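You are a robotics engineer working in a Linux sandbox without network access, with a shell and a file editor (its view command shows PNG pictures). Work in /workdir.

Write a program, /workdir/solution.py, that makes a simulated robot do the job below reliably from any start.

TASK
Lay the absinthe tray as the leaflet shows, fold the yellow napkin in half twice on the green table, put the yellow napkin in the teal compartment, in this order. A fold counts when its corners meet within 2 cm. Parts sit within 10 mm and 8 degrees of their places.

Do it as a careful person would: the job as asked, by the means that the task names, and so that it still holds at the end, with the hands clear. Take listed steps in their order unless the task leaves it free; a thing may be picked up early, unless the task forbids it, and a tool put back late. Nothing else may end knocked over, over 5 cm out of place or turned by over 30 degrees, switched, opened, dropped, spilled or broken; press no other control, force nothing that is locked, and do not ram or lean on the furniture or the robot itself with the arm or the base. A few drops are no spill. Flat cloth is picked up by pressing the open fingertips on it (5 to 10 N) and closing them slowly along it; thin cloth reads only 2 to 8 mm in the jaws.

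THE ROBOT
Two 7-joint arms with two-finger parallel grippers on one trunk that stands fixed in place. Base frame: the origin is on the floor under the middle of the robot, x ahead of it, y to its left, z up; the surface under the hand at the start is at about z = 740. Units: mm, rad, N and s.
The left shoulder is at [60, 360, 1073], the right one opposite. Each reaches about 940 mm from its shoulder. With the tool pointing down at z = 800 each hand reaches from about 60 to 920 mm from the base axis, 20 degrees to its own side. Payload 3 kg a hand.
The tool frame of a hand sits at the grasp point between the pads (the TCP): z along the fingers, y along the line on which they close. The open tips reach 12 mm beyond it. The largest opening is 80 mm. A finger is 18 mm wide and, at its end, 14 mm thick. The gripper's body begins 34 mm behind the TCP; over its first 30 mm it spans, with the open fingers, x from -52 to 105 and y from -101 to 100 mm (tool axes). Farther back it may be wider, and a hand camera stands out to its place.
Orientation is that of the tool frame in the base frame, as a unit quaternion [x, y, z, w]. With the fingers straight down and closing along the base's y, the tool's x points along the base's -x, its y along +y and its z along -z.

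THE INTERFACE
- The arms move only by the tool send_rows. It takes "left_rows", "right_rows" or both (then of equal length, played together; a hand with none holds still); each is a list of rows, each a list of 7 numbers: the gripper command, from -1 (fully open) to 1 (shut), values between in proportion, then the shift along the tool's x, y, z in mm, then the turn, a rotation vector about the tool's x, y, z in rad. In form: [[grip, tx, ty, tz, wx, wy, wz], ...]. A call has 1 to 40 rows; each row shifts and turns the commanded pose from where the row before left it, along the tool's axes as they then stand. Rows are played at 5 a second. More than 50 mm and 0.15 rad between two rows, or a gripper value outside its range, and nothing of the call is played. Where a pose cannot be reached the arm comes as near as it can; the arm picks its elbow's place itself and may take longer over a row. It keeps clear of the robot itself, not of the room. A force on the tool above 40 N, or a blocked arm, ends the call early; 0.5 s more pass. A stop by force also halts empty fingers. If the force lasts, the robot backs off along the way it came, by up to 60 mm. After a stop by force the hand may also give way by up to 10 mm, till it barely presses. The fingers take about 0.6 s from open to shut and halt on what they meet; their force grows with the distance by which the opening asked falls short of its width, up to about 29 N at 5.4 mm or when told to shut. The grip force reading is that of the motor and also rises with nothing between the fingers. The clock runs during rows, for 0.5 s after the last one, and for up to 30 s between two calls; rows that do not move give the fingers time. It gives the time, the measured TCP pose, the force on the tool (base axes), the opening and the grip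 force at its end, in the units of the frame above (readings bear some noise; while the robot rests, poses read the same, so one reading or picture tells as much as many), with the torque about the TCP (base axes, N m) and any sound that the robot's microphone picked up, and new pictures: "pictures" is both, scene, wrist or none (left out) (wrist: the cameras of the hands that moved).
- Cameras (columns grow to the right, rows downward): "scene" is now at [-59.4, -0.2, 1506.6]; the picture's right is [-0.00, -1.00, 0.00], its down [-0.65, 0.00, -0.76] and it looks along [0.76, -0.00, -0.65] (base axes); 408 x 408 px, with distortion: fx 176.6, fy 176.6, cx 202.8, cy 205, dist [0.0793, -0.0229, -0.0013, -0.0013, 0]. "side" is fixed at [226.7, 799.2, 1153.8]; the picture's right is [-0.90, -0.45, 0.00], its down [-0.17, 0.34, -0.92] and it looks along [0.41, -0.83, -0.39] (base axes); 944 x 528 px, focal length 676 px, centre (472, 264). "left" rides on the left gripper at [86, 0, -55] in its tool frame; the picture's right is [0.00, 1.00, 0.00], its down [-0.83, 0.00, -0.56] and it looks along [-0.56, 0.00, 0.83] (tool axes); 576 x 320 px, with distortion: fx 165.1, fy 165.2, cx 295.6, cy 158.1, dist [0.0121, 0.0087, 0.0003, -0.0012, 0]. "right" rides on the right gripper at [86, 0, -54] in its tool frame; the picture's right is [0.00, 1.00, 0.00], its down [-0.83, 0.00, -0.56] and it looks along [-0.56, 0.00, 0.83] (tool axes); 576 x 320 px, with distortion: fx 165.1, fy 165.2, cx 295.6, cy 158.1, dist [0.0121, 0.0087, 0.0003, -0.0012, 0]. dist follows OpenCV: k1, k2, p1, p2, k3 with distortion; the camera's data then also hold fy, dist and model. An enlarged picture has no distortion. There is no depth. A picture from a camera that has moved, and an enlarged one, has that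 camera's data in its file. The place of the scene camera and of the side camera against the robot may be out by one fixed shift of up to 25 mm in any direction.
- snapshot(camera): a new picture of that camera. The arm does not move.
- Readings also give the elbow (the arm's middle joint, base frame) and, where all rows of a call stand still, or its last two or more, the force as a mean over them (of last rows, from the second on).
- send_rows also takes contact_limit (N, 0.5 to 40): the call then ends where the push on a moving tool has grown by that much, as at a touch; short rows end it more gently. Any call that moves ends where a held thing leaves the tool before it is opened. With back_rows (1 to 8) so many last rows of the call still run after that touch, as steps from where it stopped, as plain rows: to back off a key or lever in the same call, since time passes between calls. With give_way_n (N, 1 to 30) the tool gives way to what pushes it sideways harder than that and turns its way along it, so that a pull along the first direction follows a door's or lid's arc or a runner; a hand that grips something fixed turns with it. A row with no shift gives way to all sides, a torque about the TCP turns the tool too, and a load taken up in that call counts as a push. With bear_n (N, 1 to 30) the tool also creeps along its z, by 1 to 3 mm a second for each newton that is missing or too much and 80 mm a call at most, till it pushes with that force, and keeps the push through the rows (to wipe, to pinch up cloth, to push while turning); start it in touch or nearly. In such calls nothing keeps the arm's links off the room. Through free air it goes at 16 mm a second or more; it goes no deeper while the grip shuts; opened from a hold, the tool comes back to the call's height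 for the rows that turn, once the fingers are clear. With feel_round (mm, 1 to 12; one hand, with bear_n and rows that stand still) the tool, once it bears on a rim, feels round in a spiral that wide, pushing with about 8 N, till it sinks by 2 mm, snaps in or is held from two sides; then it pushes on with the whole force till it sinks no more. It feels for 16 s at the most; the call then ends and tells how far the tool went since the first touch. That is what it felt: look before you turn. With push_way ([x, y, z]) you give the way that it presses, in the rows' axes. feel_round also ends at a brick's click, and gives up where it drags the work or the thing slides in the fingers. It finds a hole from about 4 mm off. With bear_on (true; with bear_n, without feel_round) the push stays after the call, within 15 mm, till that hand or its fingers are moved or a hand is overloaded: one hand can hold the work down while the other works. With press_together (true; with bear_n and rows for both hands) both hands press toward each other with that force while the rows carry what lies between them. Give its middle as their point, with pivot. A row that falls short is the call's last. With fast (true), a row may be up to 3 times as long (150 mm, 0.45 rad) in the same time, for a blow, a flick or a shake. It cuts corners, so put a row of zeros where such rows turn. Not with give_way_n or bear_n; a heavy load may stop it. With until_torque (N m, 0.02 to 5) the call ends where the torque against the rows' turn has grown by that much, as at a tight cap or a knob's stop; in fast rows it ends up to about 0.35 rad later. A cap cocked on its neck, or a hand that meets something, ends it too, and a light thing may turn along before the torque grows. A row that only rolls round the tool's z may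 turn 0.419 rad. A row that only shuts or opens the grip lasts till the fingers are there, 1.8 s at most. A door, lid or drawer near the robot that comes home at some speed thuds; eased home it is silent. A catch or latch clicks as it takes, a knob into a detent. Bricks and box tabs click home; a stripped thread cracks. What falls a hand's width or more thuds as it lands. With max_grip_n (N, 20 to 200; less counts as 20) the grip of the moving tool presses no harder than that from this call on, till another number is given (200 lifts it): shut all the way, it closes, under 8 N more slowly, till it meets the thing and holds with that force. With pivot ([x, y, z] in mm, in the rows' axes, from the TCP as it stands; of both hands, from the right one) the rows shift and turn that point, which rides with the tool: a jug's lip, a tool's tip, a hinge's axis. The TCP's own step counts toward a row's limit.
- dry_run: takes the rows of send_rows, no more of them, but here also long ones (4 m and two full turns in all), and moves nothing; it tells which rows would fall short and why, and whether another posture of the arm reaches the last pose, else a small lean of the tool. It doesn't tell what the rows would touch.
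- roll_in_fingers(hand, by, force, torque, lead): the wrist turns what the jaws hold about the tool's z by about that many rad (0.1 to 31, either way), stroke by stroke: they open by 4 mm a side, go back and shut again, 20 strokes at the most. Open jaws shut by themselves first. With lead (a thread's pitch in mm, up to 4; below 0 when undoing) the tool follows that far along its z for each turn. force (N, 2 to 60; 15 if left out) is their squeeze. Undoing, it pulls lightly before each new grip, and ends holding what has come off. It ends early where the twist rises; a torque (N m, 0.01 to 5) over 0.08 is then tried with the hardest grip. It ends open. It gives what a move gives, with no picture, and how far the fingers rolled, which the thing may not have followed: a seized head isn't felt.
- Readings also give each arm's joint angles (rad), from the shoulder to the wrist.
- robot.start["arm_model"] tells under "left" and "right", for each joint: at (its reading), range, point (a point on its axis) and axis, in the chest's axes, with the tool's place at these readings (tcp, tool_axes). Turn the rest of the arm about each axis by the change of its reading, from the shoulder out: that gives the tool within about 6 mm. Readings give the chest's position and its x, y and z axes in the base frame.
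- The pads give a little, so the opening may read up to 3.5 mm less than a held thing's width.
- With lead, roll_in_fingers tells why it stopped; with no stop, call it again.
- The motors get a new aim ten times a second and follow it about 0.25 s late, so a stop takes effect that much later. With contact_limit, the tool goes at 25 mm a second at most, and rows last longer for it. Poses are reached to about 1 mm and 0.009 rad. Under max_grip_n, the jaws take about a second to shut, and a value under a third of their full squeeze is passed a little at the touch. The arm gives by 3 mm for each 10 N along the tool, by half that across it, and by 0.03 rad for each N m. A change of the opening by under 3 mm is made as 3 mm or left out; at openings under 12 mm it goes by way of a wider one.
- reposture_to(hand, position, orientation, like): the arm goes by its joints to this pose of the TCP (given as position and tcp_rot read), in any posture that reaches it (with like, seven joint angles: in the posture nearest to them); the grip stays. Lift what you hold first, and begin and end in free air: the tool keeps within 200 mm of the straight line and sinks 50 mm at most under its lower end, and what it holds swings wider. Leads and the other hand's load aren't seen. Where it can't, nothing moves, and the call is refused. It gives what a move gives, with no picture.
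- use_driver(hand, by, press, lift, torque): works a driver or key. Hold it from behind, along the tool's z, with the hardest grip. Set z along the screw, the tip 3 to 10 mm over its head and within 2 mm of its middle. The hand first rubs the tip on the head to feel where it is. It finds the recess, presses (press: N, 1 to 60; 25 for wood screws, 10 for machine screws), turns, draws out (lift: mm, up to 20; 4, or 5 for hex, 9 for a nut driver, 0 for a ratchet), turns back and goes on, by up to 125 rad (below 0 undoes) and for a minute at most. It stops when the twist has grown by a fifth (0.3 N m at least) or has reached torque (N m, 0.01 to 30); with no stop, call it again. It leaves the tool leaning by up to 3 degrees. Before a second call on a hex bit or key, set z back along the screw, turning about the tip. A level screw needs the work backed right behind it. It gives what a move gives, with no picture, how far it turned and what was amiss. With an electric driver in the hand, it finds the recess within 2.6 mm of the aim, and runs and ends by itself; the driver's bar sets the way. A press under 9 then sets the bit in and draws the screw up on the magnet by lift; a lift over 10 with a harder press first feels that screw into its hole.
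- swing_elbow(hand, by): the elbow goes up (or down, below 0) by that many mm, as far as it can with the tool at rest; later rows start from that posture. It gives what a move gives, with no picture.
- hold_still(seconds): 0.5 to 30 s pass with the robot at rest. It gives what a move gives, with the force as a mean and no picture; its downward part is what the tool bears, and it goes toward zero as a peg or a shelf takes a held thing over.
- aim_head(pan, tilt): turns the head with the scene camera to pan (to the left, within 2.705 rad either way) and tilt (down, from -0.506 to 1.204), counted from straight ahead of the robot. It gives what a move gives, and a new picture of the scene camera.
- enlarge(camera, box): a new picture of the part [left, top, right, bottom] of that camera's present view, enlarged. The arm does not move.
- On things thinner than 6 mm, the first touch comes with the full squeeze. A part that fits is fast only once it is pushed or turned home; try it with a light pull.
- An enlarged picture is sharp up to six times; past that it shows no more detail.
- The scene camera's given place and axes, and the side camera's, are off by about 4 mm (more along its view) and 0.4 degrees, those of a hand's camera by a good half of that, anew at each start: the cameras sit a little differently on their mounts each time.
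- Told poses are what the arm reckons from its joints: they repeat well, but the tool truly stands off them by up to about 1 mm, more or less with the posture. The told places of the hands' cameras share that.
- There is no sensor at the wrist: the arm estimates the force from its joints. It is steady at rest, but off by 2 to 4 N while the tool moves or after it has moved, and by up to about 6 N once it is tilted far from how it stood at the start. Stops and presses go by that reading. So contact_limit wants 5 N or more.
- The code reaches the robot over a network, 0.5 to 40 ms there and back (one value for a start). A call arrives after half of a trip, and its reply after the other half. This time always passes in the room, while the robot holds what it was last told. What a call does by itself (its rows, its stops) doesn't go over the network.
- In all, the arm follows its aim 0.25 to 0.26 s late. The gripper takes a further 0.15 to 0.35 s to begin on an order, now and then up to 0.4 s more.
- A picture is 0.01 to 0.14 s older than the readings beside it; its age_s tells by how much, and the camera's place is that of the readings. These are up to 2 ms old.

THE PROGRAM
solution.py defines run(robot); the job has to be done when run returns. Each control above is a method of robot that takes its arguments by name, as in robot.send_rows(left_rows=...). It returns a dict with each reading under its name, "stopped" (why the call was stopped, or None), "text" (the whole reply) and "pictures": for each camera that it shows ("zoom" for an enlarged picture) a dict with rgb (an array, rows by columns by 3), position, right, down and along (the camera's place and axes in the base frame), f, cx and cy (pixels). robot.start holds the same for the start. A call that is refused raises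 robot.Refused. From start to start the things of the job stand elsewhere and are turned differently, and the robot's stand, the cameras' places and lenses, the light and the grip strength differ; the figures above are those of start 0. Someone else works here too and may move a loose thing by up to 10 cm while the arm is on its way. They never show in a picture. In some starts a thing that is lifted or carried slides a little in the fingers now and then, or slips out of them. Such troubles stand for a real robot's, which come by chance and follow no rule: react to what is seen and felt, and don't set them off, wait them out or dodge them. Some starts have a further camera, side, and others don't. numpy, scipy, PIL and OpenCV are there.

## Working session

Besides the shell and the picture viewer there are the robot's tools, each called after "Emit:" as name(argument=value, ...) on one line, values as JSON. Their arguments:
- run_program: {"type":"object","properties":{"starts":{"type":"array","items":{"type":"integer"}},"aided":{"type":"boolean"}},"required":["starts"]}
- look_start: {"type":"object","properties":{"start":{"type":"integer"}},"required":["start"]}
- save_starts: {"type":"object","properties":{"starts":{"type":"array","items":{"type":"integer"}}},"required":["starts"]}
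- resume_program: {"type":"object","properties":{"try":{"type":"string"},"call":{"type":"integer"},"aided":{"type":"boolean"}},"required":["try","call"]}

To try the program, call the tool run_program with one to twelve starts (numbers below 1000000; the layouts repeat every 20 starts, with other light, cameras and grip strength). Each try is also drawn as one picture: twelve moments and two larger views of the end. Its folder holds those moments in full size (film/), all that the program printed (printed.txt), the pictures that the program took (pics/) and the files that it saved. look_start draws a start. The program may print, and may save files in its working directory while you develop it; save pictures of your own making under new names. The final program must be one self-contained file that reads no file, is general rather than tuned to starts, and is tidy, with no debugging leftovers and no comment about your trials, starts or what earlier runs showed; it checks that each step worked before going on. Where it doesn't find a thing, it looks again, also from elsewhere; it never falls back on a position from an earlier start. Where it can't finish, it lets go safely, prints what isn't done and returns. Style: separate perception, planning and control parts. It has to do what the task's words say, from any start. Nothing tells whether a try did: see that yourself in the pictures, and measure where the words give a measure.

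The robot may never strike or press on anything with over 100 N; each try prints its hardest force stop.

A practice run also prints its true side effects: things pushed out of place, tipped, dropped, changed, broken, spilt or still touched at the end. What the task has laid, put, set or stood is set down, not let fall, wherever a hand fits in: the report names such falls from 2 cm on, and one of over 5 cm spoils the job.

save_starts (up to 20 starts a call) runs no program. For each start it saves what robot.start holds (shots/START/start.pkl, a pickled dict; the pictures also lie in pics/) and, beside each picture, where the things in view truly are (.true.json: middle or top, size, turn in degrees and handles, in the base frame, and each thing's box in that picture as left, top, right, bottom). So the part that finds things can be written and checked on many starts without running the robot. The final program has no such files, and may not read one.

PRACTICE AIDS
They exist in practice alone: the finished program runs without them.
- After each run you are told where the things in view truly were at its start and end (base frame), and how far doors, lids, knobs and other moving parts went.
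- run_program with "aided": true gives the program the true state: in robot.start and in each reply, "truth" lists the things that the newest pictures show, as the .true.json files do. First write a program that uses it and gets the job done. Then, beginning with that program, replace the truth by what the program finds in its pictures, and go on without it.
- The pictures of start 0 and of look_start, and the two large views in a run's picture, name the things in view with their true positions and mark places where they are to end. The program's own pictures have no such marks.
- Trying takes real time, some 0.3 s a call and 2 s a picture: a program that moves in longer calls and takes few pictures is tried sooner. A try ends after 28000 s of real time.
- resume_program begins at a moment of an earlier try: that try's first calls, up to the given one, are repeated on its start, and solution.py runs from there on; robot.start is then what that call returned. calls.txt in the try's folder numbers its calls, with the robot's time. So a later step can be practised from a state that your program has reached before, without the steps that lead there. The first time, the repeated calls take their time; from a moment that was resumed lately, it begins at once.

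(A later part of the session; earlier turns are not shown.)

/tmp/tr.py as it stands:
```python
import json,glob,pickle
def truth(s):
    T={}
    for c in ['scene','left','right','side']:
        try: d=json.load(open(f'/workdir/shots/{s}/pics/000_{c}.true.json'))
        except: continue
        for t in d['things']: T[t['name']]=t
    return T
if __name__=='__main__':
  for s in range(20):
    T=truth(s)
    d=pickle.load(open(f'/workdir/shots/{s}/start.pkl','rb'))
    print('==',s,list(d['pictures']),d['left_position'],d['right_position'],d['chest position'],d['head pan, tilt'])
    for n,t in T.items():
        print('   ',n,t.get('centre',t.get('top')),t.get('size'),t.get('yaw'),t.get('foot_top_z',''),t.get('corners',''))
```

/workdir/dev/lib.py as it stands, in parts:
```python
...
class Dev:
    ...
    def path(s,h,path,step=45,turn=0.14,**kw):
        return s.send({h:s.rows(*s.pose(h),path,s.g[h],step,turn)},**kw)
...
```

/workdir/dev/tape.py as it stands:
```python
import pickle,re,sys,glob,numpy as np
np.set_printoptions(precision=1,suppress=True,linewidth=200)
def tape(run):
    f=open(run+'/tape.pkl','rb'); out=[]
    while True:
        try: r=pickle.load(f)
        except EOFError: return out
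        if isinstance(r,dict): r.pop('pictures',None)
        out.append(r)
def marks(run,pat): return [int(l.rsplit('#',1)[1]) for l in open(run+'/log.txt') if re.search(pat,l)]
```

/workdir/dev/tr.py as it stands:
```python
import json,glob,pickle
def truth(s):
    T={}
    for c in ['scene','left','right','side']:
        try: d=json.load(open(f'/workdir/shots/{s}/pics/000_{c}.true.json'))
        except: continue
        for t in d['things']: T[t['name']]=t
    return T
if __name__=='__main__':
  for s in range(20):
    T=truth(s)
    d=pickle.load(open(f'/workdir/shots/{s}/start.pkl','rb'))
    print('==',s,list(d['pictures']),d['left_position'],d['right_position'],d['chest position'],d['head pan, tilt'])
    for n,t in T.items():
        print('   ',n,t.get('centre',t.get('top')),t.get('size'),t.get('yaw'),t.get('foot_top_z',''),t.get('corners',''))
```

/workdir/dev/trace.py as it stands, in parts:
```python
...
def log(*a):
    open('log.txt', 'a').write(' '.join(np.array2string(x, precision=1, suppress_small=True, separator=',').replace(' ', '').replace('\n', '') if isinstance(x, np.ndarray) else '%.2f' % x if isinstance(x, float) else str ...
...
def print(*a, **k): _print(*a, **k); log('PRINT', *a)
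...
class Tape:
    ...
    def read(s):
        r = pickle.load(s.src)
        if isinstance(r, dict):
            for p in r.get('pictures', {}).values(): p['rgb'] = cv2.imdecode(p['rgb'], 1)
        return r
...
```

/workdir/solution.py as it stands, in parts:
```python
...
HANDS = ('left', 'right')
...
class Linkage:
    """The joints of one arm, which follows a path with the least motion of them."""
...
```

```bash
cd /workdir && python3 - <<'E'
import sys; sys.path[:0]=['dev','.']
from tape import *
import glob
np.set_printoptions(precision=2,suppress=True,linewidth=200)
for run in ('runs/092_start876','runs/092_start872','runs/088_start856','runs/088_start850','runs/092_start878'):
    t=tape(run); n=marks(run,'NAP clamp')[0]; calls=open(run+'/calls.txt').read().split('\n')
    print(run,n)
    for i in range(n-12,n+6):
        r=t[i]
        if isinstance(r,dict) and 'right_joint angles' in r and (i>n-7 or run.endswith('876')): print(i,np.array(r['right_position']).round(),np.array(r['right_joint angles']),'L',np.array(r['left_position']).round(),np.array(r['left_joint angles']))
print(np.array(t[0]['arm_model']['right']['range']).T)
E
cat dev/fake.py | sed -n 8,60p | cut -c1-260
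```

```text
runs/092_start876 156
144 [298. -97. 912.] [ 0.66 -0.29  0.2   2.86  0.1   0.57 -0.8 ] L [299.  58. 905.] [ 1.   -0.19 -0.1   2.83 -0.44  0.42 -0.28]
145 [298. -97. 912.] [ 0.66 -0.29  0.2   2.86  0.1   0.57 -0.8 ] L [291.  58. 878.] [ 0.93 -0.11 -0.04  2.84 -0.63  0.32 -0.1 ]
146 [298. -97. 912.] [ 0.66 -0.29  0.2   2.86  0.1   0.57 -0.8 ] L [284.  59. 850.] [ 0.87 -0.01 -0.01  2.81 -0.98  0.27  0.24]
147 [298. -97. 912.] [ 0.66 -0.29  0.2   2.86  0.1   0.57 -0.8 ] L [276.  59. 822.] [ 0.58  0.1   0.28  2.76 -1.35  0.29  0.6 ]
148 [298. -97. 912.] [ 0.66 -0.29  0.2   2.86  0.1   0.57 -0.8 ] L [268.  58. 795.] [ 0.72  0.2   0.17  2.71 -1.6   0.33  0.88]
149 [294. -63. 906.] [ 0.75 -0.22  0.18  2.85 -0.28  0.41 -0.39] L [268.  58. 795.] [ 0.72  0.2   0.17  2.71 -1.6   0.33  0.88]
150 [286. -64. 878.] [ 0.77 -0.13  0.12  2.87 -0.58  0.3  -0.12] L [268.  58. 795.] [ 0.72  0.2   0.17  2.71 -1.6   0.33  0.88]
151 [279. -64. 850.] [ 0.68 -0.03  0.18  2.84 -0.97  0.26  0.23] L [268.  58. 795.] [ 0.72  0.2   0.17  2.71 -1.6   0.33  0.88]
152 [271. -63. 823.] [ 0.69  0.09  0.18  2.77 -1.35  0.28  0.61] L [268.  58. 795.] [ 0.72  0.2   0.17  2.71 -1.6   0.33  0.88]
153 [263. -64. 795.] [ 0.88  0.19  0.02  2.72 -1.61  0.3   0.91] L [268.  58. 795.] [ 0.72  0.2   0.17  2.71 -1.6   0.33  0.88]
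154 [264. -63. 745.] [ 1.64  0.51 -0.66  2.55 -1.98  0.04  1.49] L [269.  58. 745.] [ 0.73  0.39  0.18  2.61 -1.84  0.38  1.13]
155 [261. -64. 759.] [ 1.77  0.5  -0.8   2.58 -1.9  -0.02  1.4 ] L [260.  59. 758.] [ 0.73  0.34  0.19  2.64 -1.81  0.36  1.11]
156 [261. -64. 759.] [ 1.76  0.5  -0.79  2.58 -1.9  -0.02  1.4 ] L [260.  59. 758.] [ 0.73  0.34  0.19  2.64 -1.79  0.37  1.09]
157 [260. -64. 772.] [ 1.91  0.52 -0.95  2.62 -1.78 -0.08  1.29] L [260.  59. 772.] [ 0.73  0.29  0.19  2.67 -1.72  0.35  1.02]
158 [309. -64. 827.] [ 1.35  0.5  -0.61  2.21 -2.62 -0.57  1.9 ] L [308.  61. 828.] [ 0.26  0.12  0.57  2.75 -0.23  0.3  -0.51]
159 [336. -64. 832.] [ 1.1   0.48 -0.36  2.12 -2.84 -0.57  2.08] L [347.  61. 835.] [ 0.22  0.15  0.55  2.67 -0.24  0.35 -0.58]
160 [336. -64. 763.] [ 1.2   0.67 -0.53  2.14 -2.43 -0.5   1.69] L [347.  60. 762.] [ 0.43  0.4   0.26  2.6  -0.58  0.19 -0.31]
161 [336. -64. 763.] [ 1.2   0.67 -0.53  2.14 -2.43 -0.5   1.69] L [347.  61. 762.] [ 0.42  0.4   0.27  2.6  -0.58  0.19 -0.32]
runs/092_start872 162
156 [282. -66. 878.] [ 0.7  -0.15  0.21  2.88 -0.57  0.29 -0.13] L [264.  57. 795.] [ 0.73  0.2   0.18  2.71 -1.61  0.33  0.9 ]
157 [275. -66. 850.] [ 0.59 -0.03  0.28  2.85 -0.98  0.26  0.26] L [264.  57. 795.] [ 0.73  0.2   0.18  2.71 -1.61  0.33  0.9 ]
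158 [267. -66. 823.] [ 0.59  0.08  0.28  2.79 -1.38  0.28  0.64] L [264.  57. 795.] [ 0.73  0.2   0.18  2.71 -1.61  0.33  0.9 ]
159 [260. -66. 795.] [ 0.89  0.18  0.03  2.73 -1.62  0.31  0.93] L [265.  57. 795.] [ 0.73  0.2   0.18  2.71 -1.61  0.33  0.9 ]
160 [259. -66. 747.] [ 0.88  0.37  0.04  2.63 -1.87  0.33  1.19] L [265.  58. 745.] [ 0.74  0.39  0.18  2.61 -1.83  0.38  1.12]
161 [262. -66. 760.] [ 0.87  0.32  0.04  2.65 -1.8   0.32  1.12] L [261.  57. 757.] [ 0.73  0.34  0.19  2.64 -1.79  0.38  1.1 ]
162 [261. -65. 760.] [ 0.87  0.32  0.04  2.65 -1.81  0.33  1.13] L [261.  57. 758.] [ 0.73  0.34  0.19  2.64 -1.79  0.36  1.09]
163 [260. -66. 769.] [ 0.87  0.29  0.04  2.68 -1.75  0.31  1.05] L [261.  58. 772.] [ 0.73  0.29  0.19  2.67 -1.72  0.35  1.02]
164 [307. -66. 828.] [ 0.38  0.1   0.46  2.77 -0.16  0.28 -0.6 ] L [304.  60. 827.] [ 0.26  0.12  0.58  2.76 -0.24  0.29 -0.5 ]
165 [427. -65. 826.] [ 0.25  0.3   0.39  2.44 -0.11  0.52 -0.86] L [424.  62. 827.] [ 0.13  0.32  0.51  2.44 -0.17  0.52 -0.77]
runs/088_start856 155
149 [284. -62. 877.] [ 0.75 -0.13  0.16  2.86 -0.59  0.31 -0.11] L [269.  59. 795.] [ 0.73  0.2   0.17  2.71 -1.61  0.33  0.89]
150 [277. -61. 850.] [ 0.66 -0.02  0.21  2.83 -0.99  0.26  0.26] L [270.  59. 795.] [ 0.73  0.2   0.17  2.71 -1.61  0.33  0.89]
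151 [270. -61. 823.] [ 0.67  0.09  0.2   2.77 -1.36  0.28  0.62] L [269.  59. 795.] [ 0.73  0.2   0.17  2.71 -1.61  0.33  0.89]
152 [262. -62. 795.] [ 0.91  0.19  0.01  2.72 -1.61  0.3   0.92] L [269.  59. 795.] [ 0.73  0.2   0.17  2.71 -1.61  0.33  0.89]
153 [262. -61. 746.] [ 0.9   0.38  0.02  2.62 -1.84  0.33  1.16] L [269.  59. 746.] [ 0.73  0.39  0.17  2.61 -1.84  0.38  1.13]
154 [261. -62. 759.] [ 0.89  0.33  0.03  2.64 -1.8   0.32  1.13] L [261.  59. 758.] [ 0.73  0.34  0.19  2.64 -1.81  0.36  1.1 ]
155 [260. -62. 759.] [ 0.9   0.33  0.03  2.65 -1.8   0.32  1.13] L [261.  59. 758.] [ 0.73  0.34  0.18  2.64 -1.78  0.36  1.08]
156 [260. -62. 771.] [ 0.89  0.28  0.03  2.67 -1.74  0.31  1.05] L [260.  59. 772.] [ 0.73  0.29  0.19  2.67 -1.71  0.35  1.01]
157 [310. -63. 827.] [ 0.39  0.11  0.44  2.76 -0.17  0.29 -0.59] L [307.  61. 827.] [ 0.25  0.12  0.57  2.76 -0.26  0.28 -0.49]
158 [458. -62. 826.] [ 0.24  0.35  0.37  2.34 -0.13  0.56 -0.86] L [459.  61. 826.] [ 0.11  0.38  0.49  2.33 -0.22  0.57 -0.8 ]
runs/088_start850 202
196 [288. -64. 878.] [ 0.78 -0.13  0.11  2.86 -0.6   0.3  -0.11] L [268.  56. 795.] [ 0.74  0.2   0.16  2.7  -1.6   0.32  0.89]
197 [280. -64. 850.] [ 0.69 -0.02  0.16  2.83 -0.99  0.25  0.24] L [268.  56. 795.] [ 0.74  0.2   0.16  2.7  -1.6   0.32  0.89]
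198 [273. -64. 823.] [ 0.55  0.09  0.31  2.77 -1.38  0.29  0.62] L [268.  57. 795.] [ 0.74  0.2   0.16  2.7  -1.6   0.32  0.89]
199 [265. -64. 796.] [ 0.89  0.19  0.    2.72 -1.62  0.29  0.92] L [268.  57. 795.] [ 0.74  0.2   0.16  2.7  -1.6   0.32  0.89]
200 [266. -63. 746.] [ 0.89  0.38  0.02  2.61 -1.85  0.33  1.17] L [268.  57. 746.] [ 0.75  0.39  0.16  2.6  -1.84  0.38  1.13]
201 [261. -64. 760.] [ 0.89  0.33  0.03  2.65 -1.82  0.32  1.14] L [260.  56. 760.] [ 0.75  0.34  0.17  2.64 -1.79  0.37  1.11]
202 [260. -64. 759.] [ 0.89  0.33  0.03  2.65 -1.81  0.32  1.12] L [260.  56. 759.] [ 0.75  0.34  0.17  2.64 -1.77  0.36  1.08]
203 [260. -64. 770.] [ 0.89  0.28  0.03  2.67 -1.75  0.31  1.05] L [260.  58. 770.] [ 0.74  0.29  0.17  2.67 -1.71  0.35  1.01]
204 [311. -64. 828.] [ 0.38  0.11  0.45  2.76 -0.17  0.29 -0.6 ] L [308.  60. 828.] [ 0.26  0.12  0.56  2.75 -0.24  0.3  -0.49]
205 [402. -61. 827.] [ 0.27  0.27  0.41  2.49 -0.09  0.49 -0.84] L [399.  63. 826.] [ 0.15  0.28  0.52  2.5  -0.14  0.48 -0.76]
runs/092_start878 201
195 [334. -65. 874.] [ 0.49 -0.04  0.28  2.78 -0.79  0.27 -0.04] L [315.  57. 792.] [ 0.45  0.27  0.38  2.63 -1.75  0.44  0.93]
196 [326. -65. 846.] [ 0.48  0.06  0.28  2.73 -1.23  0.28  0.37] L [315.  57. 792.] [ 0.45  0.27  0.38  2.63 -1.75  0.44  0.93]
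197 [318. -66. 819.] [ 0.51  0.15  0.27  2.69 -1.56  0.33  0.71] L [315.  57. 792.] [ 0.45  0.27  0.38  2.63 -1.75  0.44  0.93]
198 [311. -66. 792.] [ 0.55  0.25  0.28  2.65 -1.78  0.42  0.97] L [315.  57. 792.] [ 0.45  0.27  0.38  2.63 -1.75  0.44  0.93]
199 [312. -65. 741.] [ 0.52  0.44  0.31  2.57 -1.96  0.49  1.13] L [315.  56. 742.] [ 0.47  0.46  0.37  2.55 -1.94  0.53  1.11]
200 [311. -65. 760.] [ 0.51  0.37  0.32  2.6  -1.92  0.47  1.1 ] L [311.  56. 760.] [ 0.47  0.39  0.38  2.58 -1.89  0.5   1.07]
201 [310. -65. 759.] [ 0.51  0.38  0.32  2.6  -1.91  0.47  1.09] L [310.  56. 760.] [ 0.47  0.39  0.38  2.59 -1.9   0.5   1.07]
202 [309. -66. 772.] [ 0.51  0.33  0.32  2.62 -1.86  0.45  1.04] L [310.  57. 770.] [ 0.46  0.35  0.38  2.61 -1.84  0.47  1.02]
203 [361. -65. 827.] [ 0.    0.23  0.69  2.64 -0.42  0.35 -0.52] L [357.  60. 827.] [-0.04  0.24  0.74  2.63 -0.46  0.37 -0.43]
204 [512. -62. 826.] [-0.05  0.52  0.61  2.17 -0.39  0.68 -0.76] L [509.  64. 826.] [-0.1   0.52  0.65  2.18 -0.42  0.67 -0.7 ]
[[-2.86 -1.73 -2.86  0.1  -2.86 -0.58 -3.65]
 [ 2.86  1.73  2.86  3.04  2.86  3.12  2.08]]
    def __init__(s,m): s.at=np.array(m['at']); s.P=np.array(m['point'])+[0,0,1073]; s.A=np.array([unit(a) for a in m['axis']]); s.tcp=np.array(m['tcp'])+[0,0,1073]; s.R=np.array(m['tool_axes']).T; s.range=np.array(m['range'])
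    def fk(s,q):
        R=np.eye(3); t=np.zeros(3); P=[];A=[]
        for p,a,Ri in zip(s.P,s.A,Rotation.from_rotvec(s.A*(q-s.at)[:,None]).as_matrix()):
            P.append(R@p+t); A.append(R@a); t=t+R@(p-Ri@p); R=R@Ri
        x=R@s.tcp+t; P=np.array(P); A=np.array(A); s.pts=P
        return x,R@s.R,np.vstack([np.cross(A,x-P).T/1000,A.T])
    def step(s,q,X,RR,n=3):
        for i in range(n):
            x,R,J=s.fk(q); e=np.r_[(X-x)/1000,Rotation.from_matrix(RR@R.T).as_rotvec()]
            d=J.T@np.linalg.solve(J@J.T+1e-4*np.eye(6),e); d*=min(1,.25/max(1e-9,np.abs(d).max())); q=np.clip(q+d,*s.range.T)
        return q
class Refused(Exception): pass
class Fake:
    Refused=Refused
    def __init__(s,k):
        s.start=pickle.load(open(f'/workdir/shots/{k}/start.pkl','rb')); s.T=list(truth(k).values()); s.start['truth']=s.T; s.r=dict(s.start,left_finger_force=25,right_finger_force=25); s.calls=0; s.rows=0; s.rep=0; s.thick=3
        s.C={h:Chain(s.start['arm_model'][h]) for h in HANDS}; s.hist=[]; s.tag=''; s.short=0
    def put(s,h,q):
        x,R,_=s.C[h].fk(q); s.r[h+'_joint angles']=q; s.r[h+'_position']=x; s.r[h+'_tcp_rot']=Rotation.from_matrix(R).as_quat(); s.r[h+'_elbow']=s.C[h].pts[3]; s.hist.append((s.tag,h,q.copy(),x,s.C[h].pts[3].copy()))
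    def send_rows(s,**kw):
        s.calls+=1; s.r['text']=''; s.r['stopped']=None
        for h in HANDS:
            X=np.array(s.r[h+'_position']); R=Rotation.from_quat(s.r[h+'_tcp_rot']); q=np.array(s.r[h+'_joint angles'])
            for row in kw.get(h+'_rows',[]):
                assert np.linalg.norm(row[1:4])<=50 and np.linalg.norm(row[4:])<=.15,row
                for k in range(2):
                    q=s.C[h].step(q,X+R.apply(row[1:4])*(k+1)/2,(R*Rotation.from_rotvec(np.array(row[4:])*(k+1)/2)).as_matrix(),2+k)
                X=X+R.apply(row[1:4]); R=R*Rotation.from_rotvec(row[4:]); s.put(h,q); s.r[h+'_opening']=max(s.thick,40*(1-row[0])); s.rows+=1
                if np.linalg.norm(X-s.r[h+'_position'])>6: s.r['text']='fall short'; s.short+=1; print('   SHORT',s.tag,h,q,X); break
        return dict(s.r)
    def dry_run(s,**kw):
        for h in HANDS:
            X=np.array(s.r[h+'_position']); R=Rotation.from_quat(s.r[h+'_tcp_rot']); q=np.array(s.r[h+'_joint angles'])
            for row in kw.get(h+'_rows',[]):
                for k in range(8): q=s.C[h].step(q,X+R.apply(row[1:4])*(k+1)/8,(R*Rotation.from_rotvec(np.array(row[4:])*(k+1)/8)).as_matrix(),3)
                X=X+R.apply(row[1:4]); R=R*Rotation.from_rotvec(row[4:])
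                if np.linalg.norm(X-s.C[h].fk(q)[0])>2: return dict(text='fall short')
        return dict(text='')
    def reposture_to(s,hand,position,orientation,like):
        s.rep+=1; d=np.abs(np.array(like)-s.r[hand+'_joint angles']).max()
        q0=np.array(s.r[hand+'_joint angles']); q1=s.C[hand].step(np.array(like),np.array(position),Rotation.from_quat(orientation).as_matrix(),10); s.dev=max(getattr(s,'dev',0),np.linalg.norm(s.C[hand].fk((q0+q1)/2)[0]-position))
        if d>1.5: print('   big reposture',s.tag,hand,np.array(s.r[hand+'_joint angles']),np.array(position))
        s.put(hand,s.C[hand].step(np.array(like),np.array(position),Rotation.from_quat(orientation).as_matrix(),30)); return dict(s.r)
class FakeEyes:
    def __init__(s,robot,arms):
        s.robot=robot; s.scene=true_frames(robot.T); s.napkin=s.scene.pop('napkin'); s.scene.pop('napkin_c'); s.arms=arms
        s.scene.setdefault('leaflet',np.array([s.scene['table'][0]+420,0,740,0.])); s.scene.setdefault('rest',placed(s.scene['spoon'],(-19,0,-18,math.pi/2)))
    def confirm(s,n,*a,**k):
        if n in GRIPS: s.robot.thick=9.1 if n=='spoon' else sum(GRIPS[n][2:4])/2; s.robot.tag=n
        return True
    def lying(s,h,state):
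        folds=list(NAPKIN_SIZES).index(state)
```

```bash
cd /workdir && cat > dev/g1.py <<'E'
import sys; sys.path[:0]=['/workdir/dev','/workdir']
from tape import *
from solution import *
np.set_printoptions(precision=2,suppress=True,linewidth=200)
def geo(L,q):
    turn,shift,P,A=np.eye(3),np.zeros(3),[],[]
    for p,a,j in zip(L.points,L.axes,Rotation.from_rotvec(L.axes*(q-L.rest)[:,None]).as_matrix()):
        P.append(turn@p+shift);A.append(turn@a);shift,turn=shift+turn@(p-j@p),turn@j
    return np.array(P),np.array(A)
if __name__=='__main__':
  for run,ids in (('runs/092_start876',(153,154,156,157)),('runs/088_start856',(152,153)),('runs/087_start832',None)):
    t=tape(run); L={h:Linkage(h,t[0]) for h in HANDS}
    if ids is None: n=marks(run,'NAP clamp')[0]; ids=range(n-4,n+3)
    for i in ids:
        for h in HANDS:
            q=np.array(t[i][h+'_joint angles']); P,A=geo(L[h],q)
            print(run[-3:],i,h[0],q,'elbow',P[3].round(),'wrist',P[5].round(),'ax6',A[5],'hub',P[6].round())
        print([x[:400] for x in t[i]['text'].split('\n') if 'left_' not in x and 'right_' not in x and 'chest' not in x and 'truth' not in x and 'allow' not in x and 'head' not in x][:4])
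E
python3 dev/g1.py
```

```text
876 153 l [ 0.72  0.2   0.17  2.71 -1.6   0.33  0.88] elbow [ 158.  255. 1367.] wrist [ 255.  114. 1013.] ax6 [ 0.59 -0.77  0.24] hub [231.  58. 888.]
876 153 r [ 0.88  0.19  0.02  2.72 -1.61  0.3   0.91] elbow [ 148. -251. 1368.] wrist [ 251. -118. 1013.] ax6 [-0.57 -0.79 -0.23] hub [226. -64. 888.]
['time_s: 307.5']
876 154 l [ 0.73  0.39  0.18  2.61 -1.84  0.38  1.13] elbow [ 196.  218. 1334.] wrist [263.  95. 967.] ax6 [ 0.4  -0.9   0.16] hub [230.  57. 838.]
876 154 r [ 1.64  0.51 -0.66  2.55 -1.98  0.04  1.49] elbow [  97. -146. 1317.] wrist [265. -71. 970.] ax6 [-0.08 -1.   -0.03] hub [225. -63. 838.]
['time_s: 310.1']
876 156 l [ 0.73  0.34  0.19  2.64 -1.79  0.37  1.09] elbow [ 185.  227. 1344.] wrist [256.  99. 980.] ax6 [ 0.43 -0.89  0.17] hub [223.  58. 851.]
876 156 r [ 1.76  0.5  -0.79  2.58 -1.9  -0.02  1.4 ] elbow [  79. -149. 1322.] wrist [264. -78. 983.] ax6 [-0.16 -0.99 -0.06] hub [224. -63. 852.]
['time_s: 316.7']
876 157 l [ 0.73  0.29  0.19  2.67 -1.72  0.35  1.02] elbow [ 174.  237. 1353.] wrist [254. 104. 993.] ax6 [ 0.49 -0.85  0.19] hub [224.  58. 865.]
876 157 r [ 1.91  0.52 -0.95  2.62 -1.78 -0.08  1.29] elbow [  57. -151. 1324.] wrist [262. -88. 995.] ax6 [-0.25 -0.96 -0.1 ] hub [223. -64. 865.]
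['time_s: 317.5']
856 152 l [ 0.73  0.2   0.17  2.71 -1.61  0.33  0.89] elbow [ 158.  254. 1366.] wrist [ 255.  114. 1013.] ax6 [ 0.58 -0.78  0.24] hub [232.  58. 888.]
856 152 r [ 0.91  0.19  0.01  2.72 -1.61  0.3   0.92] elbow [ 146. -249. 1368.] wrist [ 249. -116. 1013.] ax6 [-0.57 -0.79 -0.23] hub [225. -62. 888.]
['time_s: 306.7']
856 153 l [ 0.73  0.39  0.17  2.61 -1.84  0.38  1.13] elbow [ 197.  219. 1334.] wrist [264.  96. 967.] ax6 [ 0.4  -0.9   0.16] hub [231.  58. 838.]
856 153 r [ 0.9   0.38  0.02  2.62 -1.84  0.33  1.16] elbow [ 178. -207. 1336.] wrist [259. -95. 968.] ax6 [-0.37 -0.92 -0.14] hub [224. -61. 839.]
['time_s: 307.8']Traceback (most recent call last):
  File "/workdir/dev/g1.py", line 16, in <module>
    q=np.array(t[i][h+'_joint angles']); P,A=geo(L[h],q)
               ~~~~^^^^^^^^^^^^^^^^^^^
KeyError: 'left_joint angles'
```

```bash
cd /workdir && python3 - <<'E'
import sys; sys.path[:0]=['dev','.']
from g1 import *
import glob
for run in sorted(glob.glob('runs/08[6-8]_*')+glob.glob('runs/092_*')):
    try: t=tape(run); ns=marks(run,'NAP clamp')
    except Exception as e: continue
    if not ns: continue
    F=float([l for l in open(run+'/log.txt') if 'LANE' in l][0].split()[2])
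    if F>330: continue
    print(run,F)
    for n in ns:
      for i in range(n-3,n+2):
        if 'left_position' not in t[i] or i in (n-1,): continue
        print('   ',i,*[ '%s %s %s'%(h[0],np.array(t[i][h+'_position']).round(),np.array(t[i][h+'_joint angles'])) for h in HANDS[n!=ns[0]:]])
      if F>300: break
E
```

```text
runs/086_start810 268.96
    168 l [266.  57. 745.] [ 0.88  0.39  0.04  2.6  -1.83  0.33  1.15] r [263. -63. 745.] [ 2.86 -0.82 -2.08  2.68 -1.98  0.96  0.9 ]
    170 l [260.  58. 758.] [ 0.92  0.34  0.01  2.63 -1.78  0.31  1.12] r [261. -64. 758.] [ 2.71 -0.97 -1.96  2.72 -1.99  1.13  0.81]
    171 l [260.  57. 772.] [ 0.92  0.28  0.01  2.67 -1.71  0.31  1.04] r [261. -63. 771.] [ 2.67 -0.95 -1.91  2.74 -1.95  1.12  0.79]
    223 r [257. 146. 747.] [ 1.34  0.61 -0.13  2.18 -0.9   0.36  0.51]
    225 r [260. 147. 758.] [ 1.33  0.58 -0.13  2.19 -0.9   0.38  0.5 ]
    226 r [ 410.  147. 1005.] [ 0.78  0.27  0.2   1.89 -0.07  0.99 -0.56]
runs/086_start812 269.84
    153 l [267.  56. 744.] [ 0.7   0.4   0.21  2.6  -1.83  0.38  1.12] r [263. -67. 746.] [ 0.05  0.53  0.79  2.66 -1.91  0.66  1.02]
    155 l [261.  56. 758.] [ 0.7   0.35  0.22  2.64 -1.77  0.39  1.08] r [261. -67. 759.] [ 0.04  0.47  0.82  2.69 -1.86  0.62  0.99]
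    156 l [261.  56. 772.] [ 0.7   0.29  0.23  2.67 -1.7   0.37  1.01] r [261. -67. 771.] [ 0.02  0.41  0.84  2.7  -1.8   0.58  0.96]
    207 r [259.  98. 747.] [-0.81 -0.97  2.29  2.3   1.1   0.32 -0.93]
    209 r [261.  98. 758.] [-0.79 -0.95  2.25  2.32  1.07  0.34 -0.92]
    210 r [ 413.   99. 1004.] [-1.03 -0.58  1.8   1.99  0.64  1.11 -1.08]
runs/086_start816 269.23
    142 l [268.  58. 746.] [ 0.76  0.39  0.14  2.6  -1.84  0.36  1.13] r [264. -64. 746.] [ 0.33  0.44  0.55  2.64 -1.88  0.52  1.09]
    144 l [260.  57. 758.] [ 0.77  0.34  0.16  2.64 -1.76  0.36  1.08] r [260. -65. 758.] [ 0.33  0.38  0.56  2.67 -1.82  0.5   1.05]
    145 l [260.  58. 771.] [ 0.76  0.29  0.16  2.67 -1.7   0.35  1.01] r [260. -66. 771.] [ 0.32  0.33  0.57  2.69 -1.76  0.47  1.  ]
    198 r [259.  92. 748.] [ 1.37  0.54 -0.22  2.33 -1.06  0.28  0.65]
    200 r [260.  92. 758.] [ 1.36  0.51 -0.21  2.34 -1.05  0.29  0.63]
    201 r [ 411.   92. 1005.] [ 0.8   0.14  0.11  2.06 -0.02  0.93 -0.65]
runs/087_start821 319.43
    200 l [313.  58. 741.] [ 0.85  0.43  0.02  2.53 -1.93  0.39  1.19] r [313. -65. 741.] [ 0.47  0.45  0.35  2.57 -1.96  0.51  1.12]
    202 l [310.  56. 760.] [ 0.84  0.36  0.02  2.57 -1.88  0.39  1.14] r [310. -65. 760.] [ 0.47  0.38  0.37  2.6  -1.93  0.49  1.1 ]
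    203 l [310.  57. 770.] [ 0.84  0.33  0.02  2.59 -1.82  0.36  1.06] r [309. -66. 770.] [ 0.46  0.34  0.37  2.62 -1.86  0.47  1.04]
runs/087_start832 269.39
    176 l [268.  59. 745.] [ 0.77  0.39  0.14  2.6  -1.85  0.36  1.15] r [261. -63. 744.] [ 1.64  0.52 -0.66  2.55 -1.96  0.03  1.46]
    178 l [260.  59. 758.] [ 0.78  0.34  0.15  2.64 -1.79  0.35  1.09] r [261. -64. 759.] [ 1.75  0.49 -0.77  2.58 -1.91  0.    1.4 ]
    179 l [260.  59. 772.] [ 0.77  0.29  0.15  2.67 -1.72  0.34  1.02] r [261. -64. 771.] [ 1.89  0.5  -0.93  2.62 -1.78 -0.06  1.29]
runs/087_start838 320.24
    296 l [314.  57. 741.] [ 0.77  0.43  0.09  2.53 -1.94  0.41  1.18] r [311. -66. 741.] [ 0.46  0.45  0.37  2.57 -1.97  0.52  1.13]
    298 l [311.  56. 760.] [ 0.77  0.36  0.09  2.57 -1.88  0.4   1.11] r [311. -66. 758.] [ 0.45  0.38  0.37  2.6  -1.92  0.49  1.07]
    299 l [310.  57. 770.] [ 0.76  0.33  0.09  2.59 -1.82  0.39  1.05] r [310. -67. 772.] [ 0.45  0.33  0.38  2.62 -1.86  0.46  1.02]
runs/088_start850 269.02
    199 l [268.  57. 795.] [ 0.74  0.2   0.16  2.7  -1.6   0.32  0.89] r [265. -64. 796.] [ 0.89  0.19  0.    2.72 -1.62  0.29  0.92]
    200 l [268.  57. 746.] [ 0.75  0.39  0.16  2.6  -1.84  0.38  1.13] r [266. -63. 746.] [ 0.89  0.38  0.02  2.61 -1.85  0.33  1.17]
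    202 l [260.  56. 759.] [ 0.75  0.34  0.17  2.64 -1.77  0.36  1.08] r [260. -64. 759.] [ 0.89  0.33  0.03  2.65 -1.81  0.32  1.12]
    203 l [260.  58. 770.] [ 0.74  0.29  0.17  2.67 -1.71  0.35  1.01] r [260. -64. 770.] [ 0.89  0.28  0.03  2.67 -1.75  0.31  1.05]
    264 r [256. 146. 798.] [ 0.5   0.63  0.74  2.18 -1.25  0.75  0.61]
    265 r [255. 146. 746.] [ 0.57  0.75  0.64  2.13 -1.38  0.72  0.71]
    267 r [261. 146. 758.] [ 0.56  0.72  0.65  2.14 -1.34  0.72  0.67]
    268 r [ 411.  115. 1006.] [-0.15  0.46  1.19  1.97 -0.5   1.04 -0.31]
runs/088_start852 269.04
    165 l [270.  59. 795.] [ 0.72  0.2   0.17  2.71 -1.61  0.32  0.88] r [263. -63. 796.] [ 0.88  0.19  0.02  2.72 -1.61  0.3   0.9 ]
    166 l [270.  59. 745.] [ 0.72  0.39  0.18  2.61 -1.86  0.38  1.14] r [265. -63. 746.] [ 0.88  0.38  0.04  2.62 -1.86  0.33  1.17]
    168 l [260.  59. 758.] [ 0.73  0.34  0.19  2.64 -1.78  0.37  1.08] r [260. -63. 759.] [ 0.87  0.33  0.04  2.65 -1.8   0.32  1.12]
    169 l [261.  58. 772.] [ 0.72  0.29  0.19  2.67 -1.71  0.36  1.01] r [261. -64. 770.] [ 0.87  0.28  0.04  2.67 -1.74  0.31  1.04]
    229 r [257. 110. 795.] [ 0.56  0.52  0.62  2.29 -1.3   0.67  0.69]
    230 r [258. 108. 747.] [ 0.62  0.65  0.55  2.24 -1.44  0.65  0.8 ]
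    232 r [260. 110. 758.] [ 0.62  0.62  0.56  2.25 -1.4   0.66  0.77]
    233 r [ 411.   79. 1006.] [-0.16  0.24  1.09  2.09 -0.26  0.96 -0.5 ]
runs/088_start856 269.29
    152 l [269.  59. 795.] [ 0.73  0.2   0.17  2.71 -1.61  0.33  0.89] r [262. -62. 795.] [ 0.91  0.19  0.01  2.72 -1.61  0.3   0.92]
    153 l [269.  59. 746.] [ 0.73  0.39  0.17  2.61 -1.84  0.38  1.13] r [262. -61. 746.] [ 0.9   0.38  0.02  2.62 -1.84  0.33  1.16]
    155 l [261.  59. 758.] [ 0.73  0.34  0.18  2.64 -1.78  0.36  1.08] r [260. -62. 759.] [ 0.9   0.33  0.03  2.65 -1.8   0.32  1.13]
    156 l [260.  59. 772.] [ 0.73  0.29  0.19  2.67 -1.71  0.35  1.01] r [260. -62. 771.] [ 0.89  0.28  0.03  2.67 -1.74  0.31  1.05]
    218 r [258. 137. 796.] [ 0.59  0.57  0.63  2.21 -1.27  0.7   0.66]
    219 r [258. 136. 748.] [ 0.65  0.69  0.56  2.16 -1.39  0.69  0.75]
    221 r [260. 136. 758.] [ 0.65  0.67  0.56  2.17 -1.36  0.69  0.74]
    222 r [ 411.  105. 1005.] [-0.09  0.35  1.08  2.01 -0.35  0.99 -0.4 ]
runs/088_start858 319.96
    192 l [315.  57. 792.] [ 0.46  0.27  0.38  2.63 -1.75  0.44  0.93] r [310. -63. 791.] [ 0.55  0.25  0.28  2.65 -1.77  0.42  0.97]
    193 l [316.  57. 741.] [ 0.47  0.46  0.36  2.55 -1.95  0.52  1.12] r [309. -64. 742.] [ 0.52  0.44  0.32  2.57 -1.95  0.5   1.13]
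    195 l [311.  56. 760.] [ 0.47  0.39  0.38  2.59 -1.89  0.5   1.06] r [310. -63. 758.] [ 0.51  0.38  0.33  2.59 -1.91  0.47  1.09]
    196 l [310.  58. 770.] [ 0.46  0.35  0.38  2.61 -1.83  0.47  1.  ] r [310. -64. 771.] [ 0.51  0.33  0.33  2.62 -1.85  0.45  1.04]
runs/092_start872 269.63
    159 l [265.  57. 795.] [ 0.73  0.2   0.18  2.71 -1.61  0.33  0.9 ] r [260. -66. 795.] [ 0.89  0.18  0.03  2.73 -1.62  0.31  0.93]
    160 l [265.  58. 745.] [ 0.74  0.39  0.18  2.61 -1.83  0.38  1.12] r [259. -66. 747.] [ 0.88  0.37  0.04  2.63 -1.87  0.33  1.19]
    162 l [261.  57. 758.] [ 0.73  0.34  0.19  2.64 -1.79  0.36  1.09] r [261. -65. 760.] [ 0.87  0.32  0.04  2.65 -1.81  0.33  1.13]
    163 l [261.  58. 772.] [ 0.73  0.29  0.19  2.67 -1.72  0.35  1.02] r [260. -66. 769.] [ 0.87  0.29  0.04  2.68 -1.75  0.31  1.05]
    223 r [257. 160. 795.] [ 0.63  0.62  0.63  2.14 -1.26  0.74  0.64]
    224 r [258. 160. 746.] [ 0.68  0.74  0.56  2.08 -1.35  0.72  0.72]
    226 r [261. 160. 759.] [ 0.67  0.7   0.57  2.1  -1.32  0.72  0.69]
    227 r [ 411.  129. 1005.] [-0.02  0.43  1.07  1.93 -0.44  1.03 -0.33]
runs/092_start876 269.32
    153 l [268.  58. 795.] [ 0.72  0.2   0.17  2.71 -1.6   0.33  0.88] r [263. -64. 795.] [ 0.88  0.19  0.02  2.72 -1.61  0.3   0.91]
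    154 l [269.  58. 745.] [ 0.73  0.39  0.18  2.61 -1.84  0.38  1.13] r [264. -63. 745.] [ 1.64  0.51 -0.66  2.55 -1.98  0.04  1.49]
    156 l [260.  59. 758.] [ 0.73  0.34  0.19  2.64 -1.79  0.37  1.09] r [261. -64. 759.] [ 1.76  0.5  -0.79  2.58 -1.9  -0.02  1.4 ]
    157 l [260.  59. 772.] [ 0.73  0.29  0.19  2.67 -1.72  0.35  1.02] r [260. -64. 772.] [ 1.91  0.52 -0.95  2.62 -1.78 -0.08  1.29]
runs/092_start878 319.72
    198 l [315.  57. 792.] [ 0.45  0.27  0.38  2.63 -1.75  0.44  0.93] r [311. -66. 792.] [ 0.55  0.25  0.28  2.65 -1.78  0.42  0.97]
    199 l [315.  56. 742.] [ 0.47  0.46  0.37  2.55 -1.94  0.53  1.11] r [312. -65. 741.] [ 0.52  0.44  0.31  2.57 -1.96  0.49  1.13]
    201 l [310.  56. 760.] [ 0.47  0.39  0.38  2.59 -1.9   0.5   1.07] r [310. -65. 759.] [ 0.51  0.38  0.32  2.6  -1.91  0.47  1.09]
    202 l [310.  57. 770.] [ 0.46  0.35  0.38  2.61 -1.84  0.47  1.02] r [309. -66. 772.] [ 0.51  0.33  0.32  2.62 -1.86  0.45  1.04]
```

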